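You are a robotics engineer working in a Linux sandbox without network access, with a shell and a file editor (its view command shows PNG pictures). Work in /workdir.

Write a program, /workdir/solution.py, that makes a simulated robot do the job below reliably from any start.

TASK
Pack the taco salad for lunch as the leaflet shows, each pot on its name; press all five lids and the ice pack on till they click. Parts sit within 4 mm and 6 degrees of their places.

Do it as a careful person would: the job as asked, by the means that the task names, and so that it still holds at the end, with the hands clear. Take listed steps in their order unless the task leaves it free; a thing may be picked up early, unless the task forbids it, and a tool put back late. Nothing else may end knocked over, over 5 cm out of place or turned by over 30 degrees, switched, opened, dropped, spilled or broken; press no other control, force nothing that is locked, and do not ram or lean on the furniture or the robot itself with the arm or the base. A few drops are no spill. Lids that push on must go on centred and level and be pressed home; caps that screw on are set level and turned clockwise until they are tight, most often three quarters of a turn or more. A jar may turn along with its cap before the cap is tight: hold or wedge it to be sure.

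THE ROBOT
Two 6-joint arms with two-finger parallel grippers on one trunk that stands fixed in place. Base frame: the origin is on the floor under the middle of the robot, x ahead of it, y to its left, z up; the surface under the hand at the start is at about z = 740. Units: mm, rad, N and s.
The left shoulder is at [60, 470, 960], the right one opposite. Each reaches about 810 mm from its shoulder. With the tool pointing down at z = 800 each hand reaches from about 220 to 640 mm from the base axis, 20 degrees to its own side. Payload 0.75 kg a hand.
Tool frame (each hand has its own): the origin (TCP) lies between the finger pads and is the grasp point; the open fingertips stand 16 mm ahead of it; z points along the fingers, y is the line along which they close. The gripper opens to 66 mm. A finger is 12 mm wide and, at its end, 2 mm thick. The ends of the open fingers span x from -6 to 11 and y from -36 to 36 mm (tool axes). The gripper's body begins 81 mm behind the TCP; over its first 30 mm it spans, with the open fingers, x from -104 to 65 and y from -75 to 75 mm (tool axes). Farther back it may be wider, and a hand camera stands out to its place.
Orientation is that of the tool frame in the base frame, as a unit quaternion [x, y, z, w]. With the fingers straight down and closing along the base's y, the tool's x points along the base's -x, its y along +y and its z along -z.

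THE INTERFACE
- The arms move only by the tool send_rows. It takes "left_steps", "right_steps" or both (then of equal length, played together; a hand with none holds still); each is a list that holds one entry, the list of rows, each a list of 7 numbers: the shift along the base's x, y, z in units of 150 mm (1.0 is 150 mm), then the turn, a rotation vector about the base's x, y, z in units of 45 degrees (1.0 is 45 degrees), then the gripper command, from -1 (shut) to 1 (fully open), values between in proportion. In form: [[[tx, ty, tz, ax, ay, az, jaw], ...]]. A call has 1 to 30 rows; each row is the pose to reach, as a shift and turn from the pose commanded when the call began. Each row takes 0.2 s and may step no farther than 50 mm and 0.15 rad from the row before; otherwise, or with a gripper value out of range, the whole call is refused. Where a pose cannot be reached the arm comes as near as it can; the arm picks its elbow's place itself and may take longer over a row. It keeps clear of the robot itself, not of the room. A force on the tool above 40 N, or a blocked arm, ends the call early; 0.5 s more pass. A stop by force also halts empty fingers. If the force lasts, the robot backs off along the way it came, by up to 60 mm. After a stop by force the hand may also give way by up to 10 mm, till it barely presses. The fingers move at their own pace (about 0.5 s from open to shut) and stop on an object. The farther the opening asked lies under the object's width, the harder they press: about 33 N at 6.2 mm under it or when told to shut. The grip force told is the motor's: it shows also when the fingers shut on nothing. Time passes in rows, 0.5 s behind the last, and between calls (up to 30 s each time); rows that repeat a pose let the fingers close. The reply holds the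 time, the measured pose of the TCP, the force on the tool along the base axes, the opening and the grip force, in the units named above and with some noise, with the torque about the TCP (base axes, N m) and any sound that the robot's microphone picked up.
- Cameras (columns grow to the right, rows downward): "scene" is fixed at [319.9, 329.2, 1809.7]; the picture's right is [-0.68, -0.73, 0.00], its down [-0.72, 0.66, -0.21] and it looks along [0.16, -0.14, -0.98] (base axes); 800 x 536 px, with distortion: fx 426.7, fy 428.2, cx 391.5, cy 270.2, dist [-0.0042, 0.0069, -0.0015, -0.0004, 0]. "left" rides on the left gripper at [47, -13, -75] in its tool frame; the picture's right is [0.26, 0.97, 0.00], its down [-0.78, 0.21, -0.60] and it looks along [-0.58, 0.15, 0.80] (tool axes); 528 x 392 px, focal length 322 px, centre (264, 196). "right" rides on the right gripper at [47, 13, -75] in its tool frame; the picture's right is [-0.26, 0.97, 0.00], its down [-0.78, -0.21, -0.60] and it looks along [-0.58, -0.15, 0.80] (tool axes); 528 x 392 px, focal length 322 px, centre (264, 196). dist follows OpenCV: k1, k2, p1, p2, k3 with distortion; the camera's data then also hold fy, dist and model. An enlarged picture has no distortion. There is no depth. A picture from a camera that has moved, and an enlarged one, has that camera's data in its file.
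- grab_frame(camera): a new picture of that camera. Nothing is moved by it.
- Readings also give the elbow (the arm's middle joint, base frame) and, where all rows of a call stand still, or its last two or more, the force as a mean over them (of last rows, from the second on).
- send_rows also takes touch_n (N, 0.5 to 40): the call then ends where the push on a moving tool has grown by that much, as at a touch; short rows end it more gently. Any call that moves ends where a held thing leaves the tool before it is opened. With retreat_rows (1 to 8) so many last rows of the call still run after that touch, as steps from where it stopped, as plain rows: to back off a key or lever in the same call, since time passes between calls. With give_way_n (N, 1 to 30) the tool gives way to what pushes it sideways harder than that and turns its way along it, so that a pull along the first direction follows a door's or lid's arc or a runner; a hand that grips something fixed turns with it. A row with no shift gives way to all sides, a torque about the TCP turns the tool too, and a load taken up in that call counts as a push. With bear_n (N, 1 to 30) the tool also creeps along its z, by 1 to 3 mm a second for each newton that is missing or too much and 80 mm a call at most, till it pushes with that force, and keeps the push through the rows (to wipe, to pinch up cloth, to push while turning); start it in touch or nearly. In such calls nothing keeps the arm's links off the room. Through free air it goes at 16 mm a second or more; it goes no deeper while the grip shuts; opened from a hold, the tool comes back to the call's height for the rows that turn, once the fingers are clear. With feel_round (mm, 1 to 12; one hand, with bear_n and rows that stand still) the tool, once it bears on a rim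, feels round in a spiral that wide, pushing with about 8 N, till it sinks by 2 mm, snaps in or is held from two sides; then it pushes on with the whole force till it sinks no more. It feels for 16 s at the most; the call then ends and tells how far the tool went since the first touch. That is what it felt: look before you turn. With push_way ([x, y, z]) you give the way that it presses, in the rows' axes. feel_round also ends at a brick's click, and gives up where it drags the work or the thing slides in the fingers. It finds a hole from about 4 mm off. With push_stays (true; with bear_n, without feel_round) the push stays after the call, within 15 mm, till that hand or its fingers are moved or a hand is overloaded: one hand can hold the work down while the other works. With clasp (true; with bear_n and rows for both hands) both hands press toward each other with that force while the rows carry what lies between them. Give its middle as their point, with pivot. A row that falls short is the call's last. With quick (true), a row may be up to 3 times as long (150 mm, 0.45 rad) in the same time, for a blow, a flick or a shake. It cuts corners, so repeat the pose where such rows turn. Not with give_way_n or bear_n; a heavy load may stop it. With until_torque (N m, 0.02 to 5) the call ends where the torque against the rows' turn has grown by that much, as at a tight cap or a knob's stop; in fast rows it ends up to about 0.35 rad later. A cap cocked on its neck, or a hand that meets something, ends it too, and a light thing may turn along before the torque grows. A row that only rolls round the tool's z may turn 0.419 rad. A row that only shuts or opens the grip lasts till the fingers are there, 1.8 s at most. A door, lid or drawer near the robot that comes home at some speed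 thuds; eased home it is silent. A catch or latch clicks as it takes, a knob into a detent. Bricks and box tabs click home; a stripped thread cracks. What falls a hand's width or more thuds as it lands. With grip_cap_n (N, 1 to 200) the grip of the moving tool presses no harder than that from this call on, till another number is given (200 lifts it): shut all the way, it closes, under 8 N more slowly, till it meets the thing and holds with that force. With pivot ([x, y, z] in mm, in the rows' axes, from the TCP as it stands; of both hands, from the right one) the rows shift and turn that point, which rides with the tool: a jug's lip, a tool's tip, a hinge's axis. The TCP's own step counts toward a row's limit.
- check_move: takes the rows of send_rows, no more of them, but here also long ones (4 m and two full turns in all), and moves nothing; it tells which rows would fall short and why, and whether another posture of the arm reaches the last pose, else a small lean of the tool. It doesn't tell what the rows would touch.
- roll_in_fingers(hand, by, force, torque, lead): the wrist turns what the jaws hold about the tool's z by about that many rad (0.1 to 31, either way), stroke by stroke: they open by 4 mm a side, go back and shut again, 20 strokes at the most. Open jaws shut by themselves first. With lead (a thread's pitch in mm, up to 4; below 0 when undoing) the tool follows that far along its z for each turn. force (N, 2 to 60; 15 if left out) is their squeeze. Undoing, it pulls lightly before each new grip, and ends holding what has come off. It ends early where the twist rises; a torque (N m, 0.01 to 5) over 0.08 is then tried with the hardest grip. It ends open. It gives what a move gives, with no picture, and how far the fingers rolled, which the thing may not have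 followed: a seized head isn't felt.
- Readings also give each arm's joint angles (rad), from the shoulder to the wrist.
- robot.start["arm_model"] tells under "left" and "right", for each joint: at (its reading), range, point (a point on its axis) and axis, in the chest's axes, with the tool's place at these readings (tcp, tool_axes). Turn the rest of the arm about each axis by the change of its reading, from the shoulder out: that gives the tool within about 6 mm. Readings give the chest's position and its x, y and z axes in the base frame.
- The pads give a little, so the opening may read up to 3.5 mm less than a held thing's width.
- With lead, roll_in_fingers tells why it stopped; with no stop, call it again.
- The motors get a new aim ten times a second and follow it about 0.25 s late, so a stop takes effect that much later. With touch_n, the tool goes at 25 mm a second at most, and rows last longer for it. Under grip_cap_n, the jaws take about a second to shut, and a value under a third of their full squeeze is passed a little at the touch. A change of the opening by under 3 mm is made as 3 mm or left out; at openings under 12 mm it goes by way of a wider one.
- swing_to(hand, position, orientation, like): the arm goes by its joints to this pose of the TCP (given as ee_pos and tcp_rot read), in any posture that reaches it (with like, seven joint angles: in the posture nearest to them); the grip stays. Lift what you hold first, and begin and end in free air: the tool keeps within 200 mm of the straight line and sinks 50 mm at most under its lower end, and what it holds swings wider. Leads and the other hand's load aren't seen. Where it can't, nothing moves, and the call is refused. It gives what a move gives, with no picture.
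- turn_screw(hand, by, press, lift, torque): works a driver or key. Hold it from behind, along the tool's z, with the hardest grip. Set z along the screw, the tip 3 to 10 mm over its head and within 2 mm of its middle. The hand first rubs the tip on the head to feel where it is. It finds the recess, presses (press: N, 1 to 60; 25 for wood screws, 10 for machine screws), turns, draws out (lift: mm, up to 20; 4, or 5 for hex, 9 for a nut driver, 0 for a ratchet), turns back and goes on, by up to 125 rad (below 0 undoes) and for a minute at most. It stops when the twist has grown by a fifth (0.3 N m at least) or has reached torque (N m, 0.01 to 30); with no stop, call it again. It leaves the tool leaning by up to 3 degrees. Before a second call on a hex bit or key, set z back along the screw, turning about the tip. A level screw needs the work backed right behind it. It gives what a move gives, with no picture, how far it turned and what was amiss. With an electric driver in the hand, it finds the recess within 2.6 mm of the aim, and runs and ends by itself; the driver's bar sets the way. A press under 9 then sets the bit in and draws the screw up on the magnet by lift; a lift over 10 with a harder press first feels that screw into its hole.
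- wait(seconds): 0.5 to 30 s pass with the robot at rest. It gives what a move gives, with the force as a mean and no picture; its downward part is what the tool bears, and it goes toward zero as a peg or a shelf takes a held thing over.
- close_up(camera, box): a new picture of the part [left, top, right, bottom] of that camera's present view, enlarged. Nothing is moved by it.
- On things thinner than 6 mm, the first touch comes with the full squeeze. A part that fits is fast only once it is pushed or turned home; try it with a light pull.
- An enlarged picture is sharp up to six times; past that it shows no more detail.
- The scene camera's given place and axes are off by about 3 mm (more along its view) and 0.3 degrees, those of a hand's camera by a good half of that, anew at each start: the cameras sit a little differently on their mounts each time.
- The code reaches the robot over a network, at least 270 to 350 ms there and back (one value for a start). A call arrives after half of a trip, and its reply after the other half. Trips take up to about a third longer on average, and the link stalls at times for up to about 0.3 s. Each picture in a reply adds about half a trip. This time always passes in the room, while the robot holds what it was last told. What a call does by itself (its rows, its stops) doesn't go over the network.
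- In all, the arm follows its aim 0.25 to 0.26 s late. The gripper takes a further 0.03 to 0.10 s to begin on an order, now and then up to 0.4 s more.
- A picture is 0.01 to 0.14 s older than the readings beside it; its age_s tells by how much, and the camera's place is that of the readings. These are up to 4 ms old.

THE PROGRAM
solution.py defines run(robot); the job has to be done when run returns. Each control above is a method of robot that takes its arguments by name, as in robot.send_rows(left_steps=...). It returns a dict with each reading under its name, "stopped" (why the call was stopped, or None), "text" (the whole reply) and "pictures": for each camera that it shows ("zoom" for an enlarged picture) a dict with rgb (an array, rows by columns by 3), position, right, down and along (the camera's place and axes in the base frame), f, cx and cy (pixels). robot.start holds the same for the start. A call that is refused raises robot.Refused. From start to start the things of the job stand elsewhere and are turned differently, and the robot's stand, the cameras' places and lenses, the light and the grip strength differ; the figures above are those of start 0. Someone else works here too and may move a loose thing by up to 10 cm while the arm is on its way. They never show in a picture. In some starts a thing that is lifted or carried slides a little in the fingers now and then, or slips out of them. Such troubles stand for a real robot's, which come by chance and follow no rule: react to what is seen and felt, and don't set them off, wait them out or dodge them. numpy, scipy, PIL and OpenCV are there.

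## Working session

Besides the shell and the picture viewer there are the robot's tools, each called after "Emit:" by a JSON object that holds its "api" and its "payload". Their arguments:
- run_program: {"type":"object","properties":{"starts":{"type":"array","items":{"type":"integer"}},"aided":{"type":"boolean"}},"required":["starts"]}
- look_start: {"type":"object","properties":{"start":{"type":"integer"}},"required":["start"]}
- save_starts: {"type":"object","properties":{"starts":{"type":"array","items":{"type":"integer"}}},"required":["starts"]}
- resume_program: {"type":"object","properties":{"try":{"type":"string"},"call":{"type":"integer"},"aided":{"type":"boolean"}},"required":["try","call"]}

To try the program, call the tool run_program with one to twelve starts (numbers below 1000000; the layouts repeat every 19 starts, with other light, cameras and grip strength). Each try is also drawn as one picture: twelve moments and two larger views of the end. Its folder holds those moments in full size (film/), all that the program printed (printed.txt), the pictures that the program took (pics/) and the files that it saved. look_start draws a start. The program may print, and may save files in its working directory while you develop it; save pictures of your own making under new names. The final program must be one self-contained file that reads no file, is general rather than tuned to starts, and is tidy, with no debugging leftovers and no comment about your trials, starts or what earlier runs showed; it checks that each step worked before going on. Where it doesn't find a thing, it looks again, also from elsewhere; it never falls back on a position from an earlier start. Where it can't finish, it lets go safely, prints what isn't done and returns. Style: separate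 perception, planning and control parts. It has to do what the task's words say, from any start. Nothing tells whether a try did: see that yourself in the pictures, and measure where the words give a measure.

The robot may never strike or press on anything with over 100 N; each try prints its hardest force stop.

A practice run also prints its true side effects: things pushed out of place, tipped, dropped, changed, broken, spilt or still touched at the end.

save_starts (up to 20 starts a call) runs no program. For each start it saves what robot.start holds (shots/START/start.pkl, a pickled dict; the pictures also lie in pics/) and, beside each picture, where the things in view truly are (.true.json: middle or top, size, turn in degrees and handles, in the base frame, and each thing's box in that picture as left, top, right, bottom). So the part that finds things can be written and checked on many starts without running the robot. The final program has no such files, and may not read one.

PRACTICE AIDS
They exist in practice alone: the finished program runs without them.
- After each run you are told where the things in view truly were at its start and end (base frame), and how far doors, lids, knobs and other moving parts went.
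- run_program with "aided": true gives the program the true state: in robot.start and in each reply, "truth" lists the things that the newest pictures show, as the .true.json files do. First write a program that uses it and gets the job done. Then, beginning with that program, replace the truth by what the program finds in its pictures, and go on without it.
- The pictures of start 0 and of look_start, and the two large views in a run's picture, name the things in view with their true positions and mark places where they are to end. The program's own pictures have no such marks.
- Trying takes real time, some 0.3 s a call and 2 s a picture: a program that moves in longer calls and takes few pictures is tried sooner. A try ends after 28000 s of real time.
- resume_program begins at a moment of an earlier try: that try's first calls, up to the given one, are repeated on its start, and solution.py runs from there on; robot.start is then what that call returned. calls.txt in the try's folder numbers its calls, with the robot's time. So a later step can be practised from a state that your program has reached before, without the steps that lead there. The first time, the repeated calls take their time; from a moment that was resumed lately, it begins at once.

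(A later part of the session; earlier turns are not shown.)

Emit:
{"api": "run_program", "payload": {"starts": [69,73,58,46,71,53], "aided": true}}

```text
start 69: the program ran to its end; ended at 886 s after 403 calls; force stops 0; side effects: none; picture: runs/023_start69/film.png
truly, at the start (base frame, mm): salad tub middle [577.0, 45.0, 785.0], turned -14.0 degrees; pot holder middle [614.0, 266.0, 759.0], turned -85.0 degrees; mince pot middle [341.0, 268.0, 768.0], turned 47.0 degrees; bean pot middle [370.0, 350.0, 768.0], turned -90.0 degrees; tomato pot middle [484.0, 352.0, 768.0], turned 3.0 degrees; cheese pot middle [454.0, 213.0, 768.0], turned 160.0 degrees; travel fork middle [342.0, -92.0, 752.0], turned 80.0 degrees; pot lid middle [458.0, -122.0, 753.0], turned -90.0 degrees; pot lid middle [458.0, -194.0, 753.0], turned -90.0 degrees; pot lid middle [458.0, -266.0, 753.0], turned -90.0 degrees; pot lid middle [481.0, -344.0, 753.0], turned -48.0 degrees; tub lid middle [632.0, -301.0, 751.0], turned 82.0 degrees; ice pack middle [372.0, -348.0, 758.0], turned -73.0 degrees; prep board middle [413.0, -230.0, 743.0], turned -90.0 degrees; prep board middle [410.0, 300.0, 743.0], turned -90.0 degrees
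truly, at the end (base frame, mm): salad tub middle [481.0, 26.0, 785.0], turned 10.0 degrees; pot holder middle [483.0, 25.0, 793.0], turned -170.0 degrees; mince pot middle [545.0, -7.0, 798.0], turned 127.0 degrees; bean pot middle [694.0, 174.0, 761.0], turned -2.0 degrees; tomato pot middle [456.0, 380.0, 770.0], turned -12.0 degrees; cheese pot middle [541.0, 261.0, 763.0], turned 114.0 degrees; travel fork middle [342.0, -92.0, 752.0], turned 80.0 degrees; pot lid middle [458.0, -122.0, 753.0], turned -90.0 degrees; pot lid middle [458.0, -194.0, 753.0], turned -90.0 degrees; pot lid middle [458.0, -266.0, 753.0], turned -90.0 degrees; pot lid middle [481.0, -344.0, 753.0], turned -48.0 degrees; tub lid middle [632.0, -301.0, 751.0], turned 82.0 degrees; ice pack middle [372.0, -348.0, 758.0], turned -73.0 degrees; prep board middle [410.0, 300.0, 743.0], turned -90.0 degrees; prep board middle [413.0, -230.0, 743.0], turned -90.0 degrees
Trouble: the cheese pot is not seen where it should be
Trouble: the beans pot is not seen where it should be
Not packed: tub lid, pot lid, pot lid, pot lid, pot lid, ice pack, fork, beans pot, tomato pot, cheese pot
END calls 403 sim 886.1 real 751 cpu 57 troubles 1

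start 73: the program ran to its end; ended at 686 s after 304 calls; force stops 0; side effects: lunch tomato on the floor; picture: runs/023_start73/film.png
truly, at the start (base frame, mm): salad tub middle [470.0, 52.0, 785.0], turned -89.0 degrees; pot holder middle [554.0, 284.0, 759.0], turned -88.0 degrees; mince pot middle [273.0, 201.0, 766.0], turned 22.0 degrees; bean pot middle [281.0, 337.0, 768.0], turned -16.0 degrees; tomato pot middle [354.0, 331.0, 768.0], turned -69.0 degrees; cheese pot middle [421.0, 216.0, 768.0], turned -130.0 degrees; travel fork middle [312.0, -163.0, 752.0], turned -86.0 degrees; pot lid middle [395.0, -116.0, 753.0], turned -87.0 degrees; pot lid middle [399.0, -188.0, 753.0], turned -87.0 degrees; pot lid middle [403.0, -260.0, 753.0], turned -87.0 degrees; pot lid middle [416.0, -335.0, 753.0], turned -66.0 degrees; tub lid middle [562.0, -204.0, 751.0], turned -93.0 degrees; ice pack middle [321.0, -309.0, 758.0], turned -87.0 degrees; prep board middle [356.0, -227.0, 743.0], turned -87.0 degrees; prep board middle [360.0, 300.0, 743.0], turned -90.0 degrees
truly, at the end (base frame, mm): salad tub middle [327.0, 41.0, 785.0], turned -91.0 degrees; pot holder middle [328.0, 41.0, 793.0], turned -92.0 degrees; mince pot middle [611.0, 240.0, 763.0], turned -174.0 degrees; bean pot middle [496.0, 372.0, 763.0], turned -156.0 degrees; tomato pot middle [-289.0, 1354.0, 23.0], turned -133.0 degrees; cheese pot middle [380.0, 229.0, 770.0], turned -115.0 degrees; travel fork middle [312.0, -163.0, 752.0], turned -86.0 degrees; pot lid middle [395.0, -116.0, 753.0], turned -87.0 degrees; pot lid middle [399.0, -188.0, 753.0], turned -87.0 degrees; pot lid middle [403.0, -260.0, 753.0], turned -87.0 degrees; pot lid middle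 [416.0, -335.0, 753.0], turned -66.0 degrees; tub lid middle [562.0, -204.0, 751.0], turned -93.0 degrees; ice pack middle [321.0, -309.0, 758.0], turned -87.0 degrees; prep board middle [360.0, 300.0, 743.0], turned -90.0 degrees; prep board middle [356.0, -227.0, 743.0], turned -87.0 degrees; checked tea towel middle [667.0, 585.0, 764.0], its own corners [[703.0, 535.0, 741.0], [546.0, 603.0, 741.0], [592.0, 518.0, 741.0], [853.0, 650.0, 741.0]], 17% lying open
Trouble: the tub is not seen where it should be
Trouble: the fingers came down on something by the tomato pot
Trouble: the left arm stopped: stopped in row 7 (left hand): the held thing left the tool; the commanded pose is now the measured 
The tomato pot has slipped out of the fingers.
Traceback (most recent call last):
END calls 304 sim 686.3 real 569 cpu 44 troubles 1

start 58: the program ran to its end; ended at 835 s after 379 calls; force stops 0; side effects: none; picture: runs/023_start58/film.png
truly, at the start (base frame, mm): salad tub middle [641.0, 150.0, 785.0], turned 13.0 degrees; pot holder middle [664.0, 370.0, 759.0], turned -98.0 degrees; mince pot middle [420.0, 350.0, 768.0], turned -90.0 degrees; bean pot middle [402.0, 428.0, 768.0], turned 76.0 degrees; tomato pot middle [498.0, 420.0, 768.0], turned -111.0 degrees; cheese pot middle [499.0, 313.0, 768.0], turned -177.0 degrees; travel fork middle [444.0, -59.0, 752.0], turned 90.0 degrees; pot lid middle [505.0, -21.0, 753.0], turned -89.0 degrees; pot lid middle [506.0, -93.0, 753.0], turned -89.0 degrees; pot lid middle [507.0, -165.0, 753.0], turned -89.0 degrees; pot lid middle [508.0, -237.0, 753.0], turned -89.0 degrees; tub lid middle [675.0, -105.0, 751.0], turned -87.0 degrees; ice pack middle [405.0, -193.0, 758.0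], turned 146.0 degrees; prep board middle [461.0, -130.0, 743.0], turned -89.0 degrees; prep board middle [460.0, 400.0, 743.0], turned -90.0 degrees
truly, at the end (base frame, mm): salad tub middle [534.0, 188.0, 785.0], turned 1.0 degrees; pot holder middle [535.0, 187.0, 793.0], turned -179.0 degrees; mince pot middle [591.0, 146.0, 798.0], turned 34.0 degrees; bean pot middle [424.0, 401.0, 768.0], turned 86.0 degrees; tomato pot middle [498.0, 401.0, 768.0], turned -111.0 degrees; cheese pot middle [632.0, 371.0, 763.0], turned 80.0 degrees; travel fork middle [444.0, -59.0, 752.0], turned 90.0 degrees; pot lid middle [505.0, -21.0, 753.0], turned -89.0 degrees; pot lid middle [506.0, -93.0, 753.0], turned -89.0 degrees; pot lid middle [507.0, -165.0, 753.0], turned -89.0 degrees; pot lid middle [508.0, -237.0, 753.0], turned -89.0 degrees; tub lid middle [675.0, -105.0, 751.0], turned -87.0 degrees; ice pack middle [405.0, -193.0, 758.0], turned 146.0 degrees; prep board middle [460.0, 400.0, 743.0], turned -90.0 degrees
Trouble: the fingers came down on something by the mince pot
Trouble: the beans pot is not seen where it should be
Trouble: the beans pot is not seen where it should be
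Trouble: the beans pot is not seen where it should be
...
Trouble: the cheese pot is not seen where it should be
Trouble: the beans pot is not seen where it should be
Not packed: tub lid, pot lid, pot lid, pot lid, pot lid, ice pack, fork, beans pot, tomato pot, cheese pot
END calls 379 sim 834.9 real 686 cpu 43 troubles 1

start 46: the program ran to its end; ended at 1623 s after 740 calls; force stops 0; side effects: none; picture: runs/023_start46/film.png
truly, at the start (base frame, mm): salad tub middle [574.0, 69.0, 785.0], turned 173.0 degrees; pot holder middle [606.0, 300.0, 759.0], turned -90.0 degrees; mince pot middle [370.0, 250.0, 768.0], turned -90.0 degrees; bean pot middle [381.0, 313.0, 768.0], turned -80.0 degrees; tomato pot middle [458.0, 312.0, 768.0], turned -141.0 degrees; cheese pot middle [478.0, 200.0, 768.0], turned -2.0 degrees; travel fork middle [368.0, -116.0, 752.0], turned 94.0 degrees; pot lid middle [446.0, -110.0, 753.0], turned -88.0 degrees; pot lid middle [449.0, -182.0, 753.0], turned -88.0 degrees; pot lid middle [452.0, -254.0, 753.0], turned -88.0 degrees; pot lid middle [455.0, -326.0, 753.0], turned -88.0 degrees; tub lid middle [618.0, -164.0, 751.0], turned -92.0 degrees; ice pack middle [369.0, -301.0, 758.0], turned -88.0 degrees; prep board middle [410.0, 300.0, 743.0], turned -90.0 degrees; prep board middle [405.0, -220.0, 743.0], turned -88.0 degrees
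truly, at the end (base frame, mm): salad tub middle [411.0, 55.0, 785.0], turned -175.0 degrees; pot holder middle [412.0, 54.0, 793.0], turned -175.0 degrees; mince pot middle [471.0, 17.0, 798.0], turned 108.0 degrees; bean pot middle [362.0, 7.0, 798.0], turned -28.0 degrees; tomato pot middle [463.0, 100.0, 798.0], turned -118.0 degrees; cheese pot middle [353.0, 91.0, 798.0], turned -150.0 degrees; travel fork middle [368.0, -116.0, 752.0], turned 94.0 degrees; pot lid middle [446.0, -110.0, 753.0], turned -88.0 degrees; pot lid middle [449.0, -182.0, 753.0], turned -88.0 degrees; pot lid middle [452.0, -254.0, 753.0], turned -88.0 degrees; pot lid middle [455.0, -326.0, 753.0], turned -88.0 degrees; tub lid middle [618.0, -164.0, 751.0], turned -92.0 degrees; ice pack middle [369.0, -301.0, 758.0], turned -88.0 degrees; prep board middle [410.0, 300.0, 743.0], turned -90.0 degrees; prep board middle [405.0, -220.0, 743.0], turned -88.0 degrees
Trouble: the left arm stopped: stopped in row 6 (left hand): the held thing left the tool; the commanded pose is now the measured 
The holder has slipped out of the fingers.
Trouble: the cheese pot is not seen where it should be
Not packed: tub lid, pot lid, pot lid, pot lid, pot lid, ice pack, fork
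END calls 740 sim 1622.7 real 1371 cpu 93 troubles 1

start 71: the program ran to its end; ended at 910 s after 430 calls; force stops 0; side effects: none; picture: runs/023_start71/film.png
truly, at the start (base frame, mm): salad tub middle [529.0, 55.0, 785.0], turned 24.0 degrees; pot holder middle [600.0, 295.0, 759.0], turned -90.0 degrees; mince pot middle [344.0, 228.0, 768.0], turned -44.0 degrees; bean pot middle [350.0, 331.0, 768.0], turned -130.0 degrees; tomato pot middle [453.0, 355.0, 768.0], turned -87.0 degrees; cheese pot middle [429.0, 270.0, 768.0], turned 15.0 degrees; travel fork middle [373.0, -164.0, 752.0], turned -90.0 degrees; pot lid middle [458.0, -122.0, 753.0], turned -90.0 degrees; pot lid middle [458.0, -194.0, 753.0], turned -90.0 degrees; pot lid middle [458.0, -266.0, 753.0], turned -90.0 degrees; pot lid middle [458.0, -338.0, 753.0], turned -90.0 degrees; tub lid middle [643.0, -307.0, 751.0], turned -58.0 degrees; ice pack middle [326.0, -309.0, 758.0], turned -105.0 degrees; prep board middle [413.0, -230.0, 743.0], turned -90.0 degrees; prep board middle [415.0, 303.0, 743.0], turned -87.0 degrees
truly, at the end (base frame, mm): salad tub middle [388.0, 20.0, 785.0], turned 0.0 degrees; pot holder middle [389.0, 19.0, 793.0], turned 0.0 degrees; mince pot middle [334.0, 61.0, 798.0], turned -178.0 degrees; bean pot middle [618.0, 168.0, 763.0], turned 61.0 degrees; tomato pot middle [580.0, 315.0, 763.0], turned -16.0 degrees; cheese pot middle [442.0, 268.0, 768.0], turned 5.0 degrees; travel fork middle [373.0, -164.0, 752.0], turned -90.0 degrees; pot lid middle [458.0, -122.0, 753.0], turned -90.0 degrees; pot lid middle [458.0, -194.0, 753.0], turned -90.0 degrees; pot lid middle [458.0, -266.0, 753.0], turned -90.0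 degrees; pot lid middle [458.0, -338.0, 753.0], turned -90.0 degrees; tub lid middle [643.0, -307.0, 751.0], turned -58.0 degrees; ice pack middle [326.0, -309.0, 758.0], turned -105.0 degrees; prep board middle [416.0, 303.0, 743.0], turned -88.0 degrees; prep board middle [413.0, -230.0, 743.0], turned -90.0 degrees
Trouble: the left arm stopped: stopped in row 6 (left hand): the held thing left the tool; the commanded pose is now the measured 
The holder has slipped out of the fingers.
Trouble: the mince pot is not seen where it should be
Trouble: the beans pot is not seen where it should be
Not packed: tub lid, pot lid, pot lid, pot lid, pot lid, ice pack, fork, beans pot, tomato pot, cheese pot
END calls 430 sim 909.8 real 773 cpu 50 troubles 2

start 53: the program ran to its end; ended at 1225 s after 549 calls; force stops 0; side effects: none; picture: runs/023_start53/film.png
truly, at the start (base frame, mm): salad tub middle [501.0, -68.0, 785.0], turned -89.0 degrees; pot holder middle [575.0, 173.0, 759.0], turned -93.0 degrees; mince pot middle [325.0, 116.0, 768.0], turned -163.0 degrees; bean pot middle [335.0, 221.0, 768.0], turned -80.0 degrees; tomato pot middle [430.0, 255.0, 768.0], turned 109.0 degrees; cheese pot middle [411.0, 113.0, 768.0], turned 108.0 degrees; travel fork middle [322.0, -222.0, 752.0], turned 107.0 degrees; pot lid middle [408.0, -222.0, 753.0], turned -90.0 degrees; pot lid middle [408.0, -294.0, 753.0], turned -90.0 degrees; pot lid middle [408.0, -366.0, 753.0], turned -90.0 degrees; pot lid middle [461.0, -444.0, 751.0], turned 8.0 degrees; tub lid middle [565.0, -295.0, 751.0], turned -90.0 degrees; ice pack middle [311.0, -377.0, 758.0], turned -116.0 degrees; prep board middle [360.0, 200.0, 743.0], turned -90.0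 degrees; prep board middle [363.0, -330.0, 743.0], turned -90.0 degrees
truly, at the end (base frame, mm): salad tub middle [332.0, -32.0, 785.0], turned -89.0 degrees; pot holder middle [334.0, -34.0, 793.0], turned -89.0 degrees; mince pot middle [375.0, 22.0, 798.0], turned -30.0 degrees; bean pot middle [375.0, -88.0, 798.0], turned 57.0 degrees; tomato pot middle [291.0, 21.0, 798.0], turned 84.0 degrees; cheese pot middle [293.0, -90.0, 798.0], turned 62.0 degrees; travel fork middle [322.0, -222.0, 752.0], turned 107.0 degrees; pot lid middle [408.0, -222.0, 753.0], turned -90.0 degrees; pot lid middle [408.0, -294.0, 753.0], turned -90.0 degrees; pot lid middle [408.0, -366.0, 753.0], turned -90.0 degrees; pot lid middle [461.0, -444.0, 751.0], turned 8.0 degrees; tub lid middle [565.0, -295.0, 751.0], turned -90.0 degrees; ice pack middle [311.0, -377.0, 758.0], turned -116.0 degrees; prep board middle [363.0, -330.0, 743.0], turned -90.0 degrees; prep board middle [360.0, 200.0, 743.0], turned -90.0 degrees
Trouble: the tub is not seen where it should be
Trouble: the tub is not seen where it should be
Not packed: tub lid, pot lid, pot lid, pot lid, pot lid, ice pack, fork
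END calls 549 sim 1224.5 real 1064 cpu 71 troubles 2
```

```bash
cd /workdir && ls && ls runs | tail -30 && wc -l src/*
```

```text
__pycache__
bat.py
build.sh
core.py
dev.py
exp1.py
exp2.py
explib.py
kin0.py
mk.sh
mock.py
off.py
old
pics
pr.sh
r
runs
sheet.py
shots
solution.py
src
start0
tmp
v.py
vis0.py
020_start39
020_start40
020_start41
020_start44
020_start46
020_start47
020_start49
020_start50
020_start51
020_start53
020_start56
021_start57
021_start58
021_start60
021_start62
021_start65
021_start66
021_start67
021_start69
021_start71
021_start73
021_start74
021_start79
022_start74
023_start46
023_start53
023_start58
023_start69
023_start71
023_start73
   150 src/10_geometry.py
   351 src/20_shapes.py
   185 src/30_fitting.py
   124 src/35_estimation.py
   142 src/40_finding.py
   228 src/45_sight.py
   291 src/50_control.py
   379 src/60_planning.py
   197 src/65_handling.py
   231 src/70_job.py
  2278 total
```

```bash
cd /workdir && cat src/10_geometry* src/20_shapes*
```

```text
import itertools
from contextlib import contextmanager
from dataclasses import dataclass, field, replace
from functools import cache, partial

import cv2
import numpy as np
from scipy.linalg import block_diag
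from scipy.ndimage import maximum_filter1d
from scipy.spatial.transform import Rotation


class Trouble(Exception):
    """A step went wrong in a way that may be mended by looking again and repeating it."""


# =====================================================================================================
# Geometry. Poses are 4 x 4 matrices, in mm and rad.
# =====================================================================================================

X, Y, Z = np.eye(3)
DEG = np.pi / 180


def turn(vector):
    """The rotation matrix of a rotation vector."""
    return cv2.Rodrigues(np.asarray(vector, float))[0]


def turn_vector(matrix):
    return Rotation.from_matrix(matrix).as_rotvec()


def pose_of(position=(0, 0, 0), rotation=np.eye(3)):
    pose = np.eye(4)
    pose[:3, :3], pose[:3, 3] = rotation, position
    return pose


def flat_pose(position, yaw=0.0):
    return pose_of(position, turn(Z * yaw))


def spin(yaw):
    return flat_pose((0, 0, 0), yaw)


def inverse(pose):
    return pose_of(-pose[:3, :3].T @ pose[:3, 3], pose[:3, :3].T)


def carry(pose, points):
    return np.asarray(points, float) @ pose[:3, :3].T + pose[:3, 3]


def nudged(pose, step):
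    """The pose shifted by step[:3] and turned about its own origin by step[3:], in the outer axes."""
    return pose_of(pose[:3, 3] + step[:3], turn(step[3:]) @ pose[:3, :3])


def step_between(first, second):
    return np.r_[second[:3, 3] - first[:3, 3], turn_vector(second[:3, :3] @ first[:3, :3].T)]


def lever(pose, point):
    """How a step of the pose, in its own axes, moves something that rides on it at this point."""
    rotation = pose[:3, :3]
    return np.block([[rotation, np.cross(rotation.T, point - pose[:3, 3]).T], [np.zeros((3, 3)), rotation]])


def raised(pose, height, way=Z):
    return pose_of(pose[:3, 3] + way * height / way[2], pose[:3, :3])


def yaw_of(pose):
    return np.arctan2(pose[1, 0] - pose[0, 1], pose[0, 0] + pose[1, 1])


def tilt_of(pose):
    return np.arccos(np.clip(pose[2, 2], -1, 1))


def levelled(pose):
    return flat_pose(pose[:3, 3], yaw_of(pose))


def toppled(pose):
    return tilt_of(pose) > np.pi / 4


def settled(pose):
    """The pose, turned as little as it takes to be upright, on its side or on its head."""
    return nudged(pose, np.r_[0, 0, 0, unit(np.cross(pose[:3, 2], Z)) * wrapped(tilt_of(pose), np.pi / 2)])


def apart(first, second):
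    """The horizontal distance between two poses."""
    return np.linalg.norm(first[:2, 3] - second[:2, 3])


def unit(vectors):
    return vectors / np.maximum(np.linalg.norm(vectors, axis=-1, keepdims=True), 1e-9)


def wrapped(angle, period=2 * np.pi):
    return (angle + period / 2) % period - period / 2


def angle_about(axis, first, second):
    """The turn about the axis that takes the first vector nearest to the second."""
    return np.arctan2(axis @ np.cross(first, second), first @ second - (axis @ first) * (axis @ second))


def angle_between(first, second):
    return np.arccos(np.clip(unit(first) @ unit(second), -1, 1))


def orthonormal(matrix):
    left, _, right = np.linalg.svd(np.asarray(matrix, float))
    return left @ right


def hand_rotation(heading, lean):
    """Fingers down, closing across the heading and leaning toward it, with the camera behind them."""
    return turn(Z * heading) @ turn(-Y * lean) @ np.diag([-1.0, 1, -1])


def spread_of(sideways, height, tilt, yaw):
    """The covariance of a pose step, from standard deviations in mm and degrees."""
    return np.diag(np.square([sideways, sideways, height, tilt * DEG, tilt * DEG, yaw * DEG]))


def outline(half_x, half_y, radius, z, centre=(0, 0), spacing=4.0):
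    """Points and outward normals round a level rounded rectangle; a circle if all three sizes agree."""
    core = np.array([half_x - radius, half_y - radius])
    points, normals = [], []
    for quarter, signs in enumerate([(1, 1), (-1, 1), (-1, -1), (1, -1)]):
        corner = core * signs
        count = int(round(radius * np.pi / 2 / spacing))
        for angle in (quarter + (np.arange(count) + 0.5) / max(count, 1)) * np.pi / 2:
            normals.append([np.cos(angle), np.sin(angle)])
            points.append(corner + radius * np.array(normals[-1]))
        normal = np.round([np.cos((quarter + 1) * np.pi / 2), np.sin((quarter + 1) * np.pi / 2)])
        length = 2 * core[quarter % 2]
        count = int(round(length / spacing))
        for share in (np.arange(count) + 0.5) / max(count, 1):
            normals.append(normal)
            points.append(corner + radius * normal + share * length * np.array([-normal[1], normal[0]]))
    points = np.array(points) + centre
    return np.c_[points, np.full(len(points), z)], np.c_[normals, np.zeros(len(points))]


# =====================================================================================================
# The parts and the hand: their sizes and the edges that a camera sees of them.
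# A part's frame lies in the middle of its underside, with x along its length.
# =====================================================================================================

TABLE = 740.0
HAND_CAMERA = {
    'left': pose_of([47, -12.6, -75], orthonormal([[0.2569, -0.7759, -0.5761], [0.9664, 0.2061, 0.1534], [0, -0.5962, 0.8028]])),
    'right': pose_of([47, 12.6, -75], orthonormal([[-0.2569, -0.7759, -0.5761], [0.9664, -0.2061, -0.1534], [0, -0.5962, 0.8028]])),
}
FILLINGS = {'MINCE': (-0.59, 0.2, 0.29), 'BEANS': (-0.87, 0.32, -0.2),
            'TOMATO': (-0.62, 0.81, 0.2), 'CHEESE': (-0.06, 0.04, 0.69)}
FINGER_END = np.array([3.5, 0, 16.0])       # the middle between the fingertips, in the tool frame


@dataclass
class Edges:
    """Points on an edge. The sign tells whether the channel rises or falls outward (0: either); with a
    width the edge is a thin line, and the sign tells whether it is light or dark."""
    points: np.ndarray
    outward: np.ndarray
    along: np.ndarray
    channel: str
    sign: int
    contrast: float
    width: float = 0.0

    def where(self, keep):
        return replace(self, points=self.points[keep], outward=self.outward[keep], along=self.along[keep])


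def level_edges(contour, keep, *look):
    points, outward = contour
    keep = np.broadcast_to(keep, len(points))
    return Edges(points[keep], outward[keep], np.cross(Z, outward[keep]), *look)


def straight_edges(start, end, outward, count, *look):
    start, end = np.array(start, float), np.array(end, float)
    points = start + (end - start) * ((np.arange(count) + 0.5) / count)[:, None]
    return Edges(points, np.tile(outward, (count, 1)), np.tile(unit(end - start), (count, 1)), *look)


def facing(contour, eye):
    """The cosine between a wall's outward normal and the way to the eye."""
    return np.sum(unit(eye - contour[0]) * contour[1], 1)


def side_edges(radius, low, high, eye, count, *look):
    """The two sides of an upright cylinder, as the eye sees them."""
    distance = np.hypot(*eye[:2])
    if distance < 1.3 * radius:
        return []
    angles = np.arctan2(eye[1], eye[0]) + np.arccos(radius / distance) * np.array([1, -1])
    return [straight_edges(radius * normal + Z * low, radius * normal + Z * high, normal, count, *look)
            for normal in np.c_[np.cos(angles), np.sin(angles), [0, 0]]]


def rounded_edges(half, height, radius, centre, spacing, eye, *look):
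    """The outline of a box with rounded edges, as the eye sees it."""
    edges = []
    for z, up in ((height - radius, 1), (radius, -1)):
        points, outward = outline(half[0] - radius, half[1] - radius, 0, z, centre, spacing)
        grazing = unit(np.cross(np.cross(Z, outward), eye - points))
        grazing *= np.sign(np.sum(grazing * outward, 1))[:, None]
        edges.append(level_edges((points + radius * grazing, outward), up * grazing[:, 2] > 0, *look))
    return edges


def finger_hulls(opening):
    blade = [[x, y, z] for z, xs, ys in ((16, (-1.5, 8.5), (1, 3)), (-24, (-9.5, 16.5), (1, 18))) for x in xs for y in ys]
    root = [[x, y, z] for z, xs, ys in ((-24, (-9.5, 16.5), (3, 18)), (-50, (-14, 17), (3, 27))) for x in xs for y in ys]
    carriage = [[x, y, z] for x, z in ((22, -38), (21, -55), (-20, -38), (-20, -55), (13, -28)) for y in (7, 65)]
    return [(np.array(hull) + Y * opening / 2) * [1, side, 1] for side in (1, -1) for hull in (blade, root, carriage)]


def hand_boxes(opening):
    """The fingers' carriage, the camera and the body, in the tool frame: half sizes, front face and middle."""
    return [((21, opening / 2 + 42), -34, (0, 0)), ((19, 35), -66, (49, 0)), ((84.5, 75), -81, (-19.5, 0))]


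@cache
def hand_points(opening):
    """Points on the outside of the hand, in the tool frame."""
    blades = [[3.5 + x * (6 + 0.19 * up), side * (opening / 2 + y * (2 + 0.41 * up)), 16 - up]
              for up in np.arange(0, 45, 2.0) for x in (-1, 0, 1) for y in (0, 1) for side in (1, -1)]
    return np.vstack([blades, *(outline(*half, 3, z, middle, 12)[0] for half, z, middle in hand_boxes(opening))])


class Fingers:
    """The open fingers, in the tool frame."""

    def __init__(self, opening):
        self.half = opening / 2

    def edges(self, eye):
        edges = []
        for side in (1, -1):
            y = side * self.half
            edges += [straight_edges([-1.45, y, 16], [8.4, y, 16], -side * Y, 6, 'light', 1, 20),
                      straight_edges([-1.45, y, 16], [-9.85, y, -24], -X - side * Y, 14, 'light', 1, 20),
                      straight_edges([8.4, y + side * 1.3, 16], [16.6, y + side * 18.15, -24], X + Z, 14, 'light', 1, 20)]
        return edges


def outline_distance(points, half, corner):
    """The signed distance from a rounded rectangle, seen from above."""
    beyond = np.abs(points[..., :2]) - half + corner
    return np.linalg.norm(np.maximum(beyond, 0), axis=-1) + np.minimum(beyond.max(-1), 0) - corner


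def box_distance(points, half, corner, height, centre=(0, 0), wall=None):
    """The signed distance from an upright box with rounded corners, or from its wall alone."""
    sideways = outline_distance(points[..., :2] - centre, half, corner)
    if wall:
        sideways = np.abs(sideways + wall / 2) - wall / 2
    above = points[..., 2] - height
    return np.hypot(np.maximum(sideways, 0), np.maximum(above, 0)) + np.minimum(np.maximum(sideways, above), 0)


class Shape:
    """A part, bounded by a rounded box."""
    half = (0.0, 0.0)
    corner = 0.0
    height = 0.0
    turns = (0.0, np.pi)            # the turns about z that leave it looking the same
    colour = None                   # against the table: log brightness, log red / green, log green / blue
    large = False                   # a large part lies flat on the table itself
    least_match = 1.0               # of colour and edges together, out of 2, for it to count as found

    @property
    def face(self):
        """The half sizes, the corner radius and the height of the patch that shows its colour from above."""
        return self.half, self.corner, self.height

    def contour(self, z, inset=0.0, spacing=5.0):
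        return outline(self.half[0] - inset, self.half[1] - inset, max(self.corner - inset, 0), z, spacing=spacing)

    def distance(self, points):
        return box_distance(points, self.half, self.corner, self.height)

    def hulls(self, pose):
        return [carry(pose, np.vstack([self.contour(z, spacing=8)[0] for z in (0, self.height)]))]

    def silhouette(self, eye, *look, spacing=5.0):
        """The outline against the background: the top edge on the far side, the bottom one on the near."""
        top, bottom = self.contour(self.height, spacing=spacing), self.contour(0, spacing=spacing)
        return [level_edges(top, facing(top, eye) < 0, *look), level_edges(bottom, facing(bottom, eye) >= 0, *look)]


class Holder(Shape):
    """The labels read along x."""
    half, corner, height = (95.5, 75.5), 10.5, 2.2
    colour, large = (-0.62, -0.25, -0.44), True
    wells = np.array([[-55, 42], [55, 42], [-55, -42], [55, -42]], float)
    ring_inner, ring_outer, ring_top = 23.5, 26.9, 11.6
    label_half, label_shift, label_z = (21.2, 7.8), 3.0, 2.8
    bar_half, bar_top = (19.0, 5.7), 19.0
    post_x, post_half, cradle_floor, post_top = 22.0, (3.0, 10.5), 30.0, 37.5

    def shows_in_well(self, points, well, eye):
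        """Whether the eye sees these points of a label over the ring round it."""
        over_ring = points + (eye - points) * (self.ring_top - self.label_z) / (eye[2] - self.label_z)
        return np.linalg.norm(over_ring[..., :2] - well, axis=-1) < self.ring_inner - 1

    def edges(self, eye):
        edges = self.silhouette(eye, 'light', 1, 12, spacing=7)
        for well in self.wells:
            label = outline(*self.label_half, 0, self.label_z, well + [0, self.label_shift])
            inner = outline(*[self.ring_inner] * 3, self.ring_top, well, 7)
            outer = outline(*[self.ring_outer] * 3, self.ring_top, well, 7)
            foot = outline(*[self.ring_outer] * 3, self.height, well, 7)
            edges += [level_edges(label, self.shows_in_well(label[0], well, eye), 'light', -1, 25),
                      level_edges(inner, facing(inner, eye) < -0.2, 'light', 1, 4),
                      level_edges(outer, facing(outer, eye) > 0.2, 'light', -1, 4),
                      level_edges(foot, facing(foot, eye) > 0.2, 'light', 1, 4)]
        return edges

    def distance(self, points):
        folded = np.concatenate([np.abs(points[..., :2]), points[..., 2:]], -1)
        return np.min([super().distance(points), box_distance(points, self.bar_half, 0, self.bar_top),
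                       box_distance(folded, self.post_half, 0, self.post_top, (self.post_x, 0)),
                       box_distance(folded, [self.ring_outer] * 2, self.ring_outer, self.ring_top, self.wells[1])], 0)


class TubLid(Shape):
    half, corner, height = (104.0, 84.0), 13.3, 11.1
    colour, large = (-0.43, 0.45, 0.85), True
    frame_half, frame_corner, frame_wall, frame_top = (58.45, 26.65), 7.5, 3.0, 21.2

    def frame(self, z, inset=0.0):
        return outline(self.frame_half[0] - inset, self.frame_half[1] - inset, self.frame_corner - inset, z)

    def edges(self, eye):
        top = self.contour(self.height)
        edges = self.silhouette(eye, 'orange', -1, 15)
        edges.append(level_edges(top, facing(top, eye) > 0.2, 'light', -1, 6))
        for z, sign in ((self.frame_top, -1), (self.height, 1)):
            outer, inner = self.frame(z), self.frame(z, self.frame_wall)
            edges += [level_edges(outer, facing(outer, eye) > 0.2, 'light', sign, 5),
                      level_edges(inner, facing(inner, eye) < -0.2, 'light', -sign, 5)]
        return edges

    def distance(self, points):
        frame = box_distance(points, self.frame_half, self.frame_corner, self.frame_top, wall=self.frame_wall)
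        return np.minimum(super().distance(points), frame)


class FilledTubLid(TubLid):
    """With the ice pack in it, the frame's faint edges are too easily mistaken."""

    def edges(self, eye):
        return self.silhouette(eye, 'orange', -1, 15, spacing=4)


class PotLid(Shape):
    half, corner, height = (26.65, 26.65), 26.65, 11.9
    turns = np.arange(24) * np.pi / 12
    colour, least_match = (0.6, -0.2, -0.38), 1.15

    def edges(self, eye):
        top, brow, bottom = self.contour(self.height, spacing=2.5), self.contour(self.height, spacing=4), self.contour(0, spacing=3)
        return [level_edges(top, facing(top, eye) < 0.1, 'blue', -1, 15),
                level_edges(brow, facing(brow, eye) >= 0.1, 'blue', -1, 6),
                level_edges(bottom, facing(bottom, eye) > 0.25, 'light', 0, 10)]


class Pot(Shape):
    half, corner, height = (23.0, 23.0), 23.0, 41.6
    turns = PotLid.turns
    face, least_match = ((20.0, 20.0), 20.0, 32.0), 0.75
    wall = 1.4

    def __init__(self, colour):
        self.colour = colour

    def edges(self, eye):
        if eye[2] - self.height < 0.4 * np.hypot(*eye[:2]):
            return self.edges_from_aside(eye)
        rim, foot = self.contour(self.height, self.wall / 2, 2.5), self.contour(0.8, spacing=2.5)
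        return [level_edges(rim, True, 'blue', 1, 3, self.wall),
                level_edges(foot, facing(foot, eye) > 0.05, 'blue', -1, 6),
                *side_edges(self.half[0], 3, self.height - 3, eye, 10, 'blue', -1, 6)]

    def edges_from_aside(self, eye):
        edges = side_edges(self.half[0], 3, self.height - 3, eye, 14, 'cool', -1, 8)
        for z, up in ((0.3, -1), (self.height, 1)):
            points, outward = self.contour(z, spacing=2.5)
            near = facing((points, outward), eye) > 0
            edges.append(level_edges((points, outward + up * Z), near != (up * (eye[2] - z) > 0), 'cool', -1, 8))
        return edges

    def distance(self, points):
        return super().distance(np.concatenate([points[..., :2], np.maximum(points[..., 2:], self.height - points[..., 2:])], -1))

    def pose_at(self, place, stance, heading=0.0):
        """With its middle over this place: upright (0), on its side with its mouth to the heading (1), or on its head (2)."""
        middle = place + Z * (self.half[0] if stance == 1 else self.height / 2)
        return pose_of(middle, turn(Z * heading) @ turn(Y * stance * np.pi / 2)) @ pose_of(-Z * self.height / 2)


class IcePack(Shape):
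    half, corner, height = (55.0, 23.0), 5.0, 22.6
    colour = (0.17, -0.71, -0.69)

    def edges(self, eye):
        return rounded_edges(self.half, self.height, self.corner, (0, 0), 3.25, eye, 'cool', -1, 15)


class Fork(Shape):
    """The tines point along x."""
    half, corner, height = (68.0, 11.0), 2.5, 11.0
    turns = (0.0,)
    colour = (-0.28, -1.29, -0.38)
    face, least_match = ((68.0, 6.5), 2.5, 7.0), 1.22
    handle_half, handle_middle = (48.0, 5.5), (-20.0, 0)
    head_half, head_middle, head_top = (20.0, 11.0), (48.0, 0), 2.6
    slots = 45.9                    # where the gaps between the tines begin

    def edges(self, eye):
        look = 'teal', -1, 15
        handle = partial(rounded_edges, self.handle_half, self.height, self.corner, self.handle_middle)
        edges = [edge.where((edge.outward[:, 1] != 0) & (edge.points[:, 0] < 23)) for edge in handle(3.6, eye, *look)]
        edges += [edge.where(edge.outward[:, 0] < 0) for edge in handle(0.7, eye, *look)]
        for side in (1, -1):
            z = self.head_top / 2 if side * eye[1] > self.half[1] else self.head_top
            corners = np.array([[29.5, 7.2, z], [38, 11, z], [46, 10.85, z], [66, 10.1, z]]) * [1, side, 1]
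            edges += [straight_edges(*corners[k:k + 2], side * Y, count, *look) for k, count in enumerate((8, 3, 5))]
        z = self.head_top / 4 if eye[0] > self.slots else self.head_top
        return edges + [straight_edges([self.slots, y - 0.5, z], [self.slots, y + 0.5, z], X, 2, *look) for y in (-6, 0, 6)]

    def distance(self, points):
        return np.minimum(box_distance(points, self.handle_half, 0, self.height, self.handle_middle),
                          box_distance(points, self.head_half, 0, self.head_top, self.head_middle))

    def hulls(self, pose):
        boxes = (self.handle_half, self.handle_middle, self.height), (self.head_half, self.head_middle, self.head_top)
        return [carry(pose, np.vstack([outline(*half, 0, z, middle)[0] for z in (0, top)])) for half, middle, top in boxes]


class Tub(Shape):
    half, corner, height = (100.1, 80.1), 11.8, 89.7
    colour, large = (0.13, -0.29, 0.22), True
    face, least_match = ((97.0, 77.0), 10.0, 20.0), 0.75
    wall = 3.2
    ledge = 34.0                    # the height at which the holder rests

    def edges(self, eye):
        foot = self.contour(0)
        return [level_edges(self.contour(self.height), True, 'clear', -1, 4),
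                level_edges(self.contour(self.height, self.wall), True, 'clear', 1, 2),
                level_edges(foot, facing(foot, eye) > 0.1, 'blue', -1, 12)]

    def distance(self, points):
        """Within the wall, what counts is the depth under the rim."""
        distance = box_distance(points, self.half, self.corner, self.height, wall=self.wall)
        return np.where(distance < 0, points[..., 2] - self.height, distance)


class Board(Shape):
    corner, height, large, least_match = 12.0, 7.0, True, 0.75

    def __init__(self, half, colour=None):
        self.half, self.colour = half, colour

    def edges(self, eye):
        look = ('light', 0, 5) if self.colour is None else ('cool', -1, 12)
        return self.silhouette(eye, *look, spacing=8)


class Group(Shape):
    """Parts that may hide one another, and others that may hide them, as (shape, pose in the group's frame)."""

    def __init__(self, members, bystanders=()):
        self.members, self.bystanders = members, list(bystanders)

    def edges(self, eye):
        edges = []
        for index, (shape, pose) in enumerate(self.members):
            others = self.members[:index] + self.members[index + 1:] + self.bystanders
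            for edge in shape.edges(carry(inverse(pose), eye)):
                points = carry(pose, edge.points)
                rays = points[:, None] + unit(eye - points)[:, None] * np.arange(2, 60, 4)[:, None]
                seen = np.ones(len(points), bool)
                for other, place in others:
                    seen &= other.distance(carry(inverse(place), rays)).min(1) > 0
                edges.append(replace(edge, points=points, outward=edge.outward @ pose[:3, :3].T,
                                     along=edge.along @ pose[:3, :3].T).where(seen))
        return edges
```

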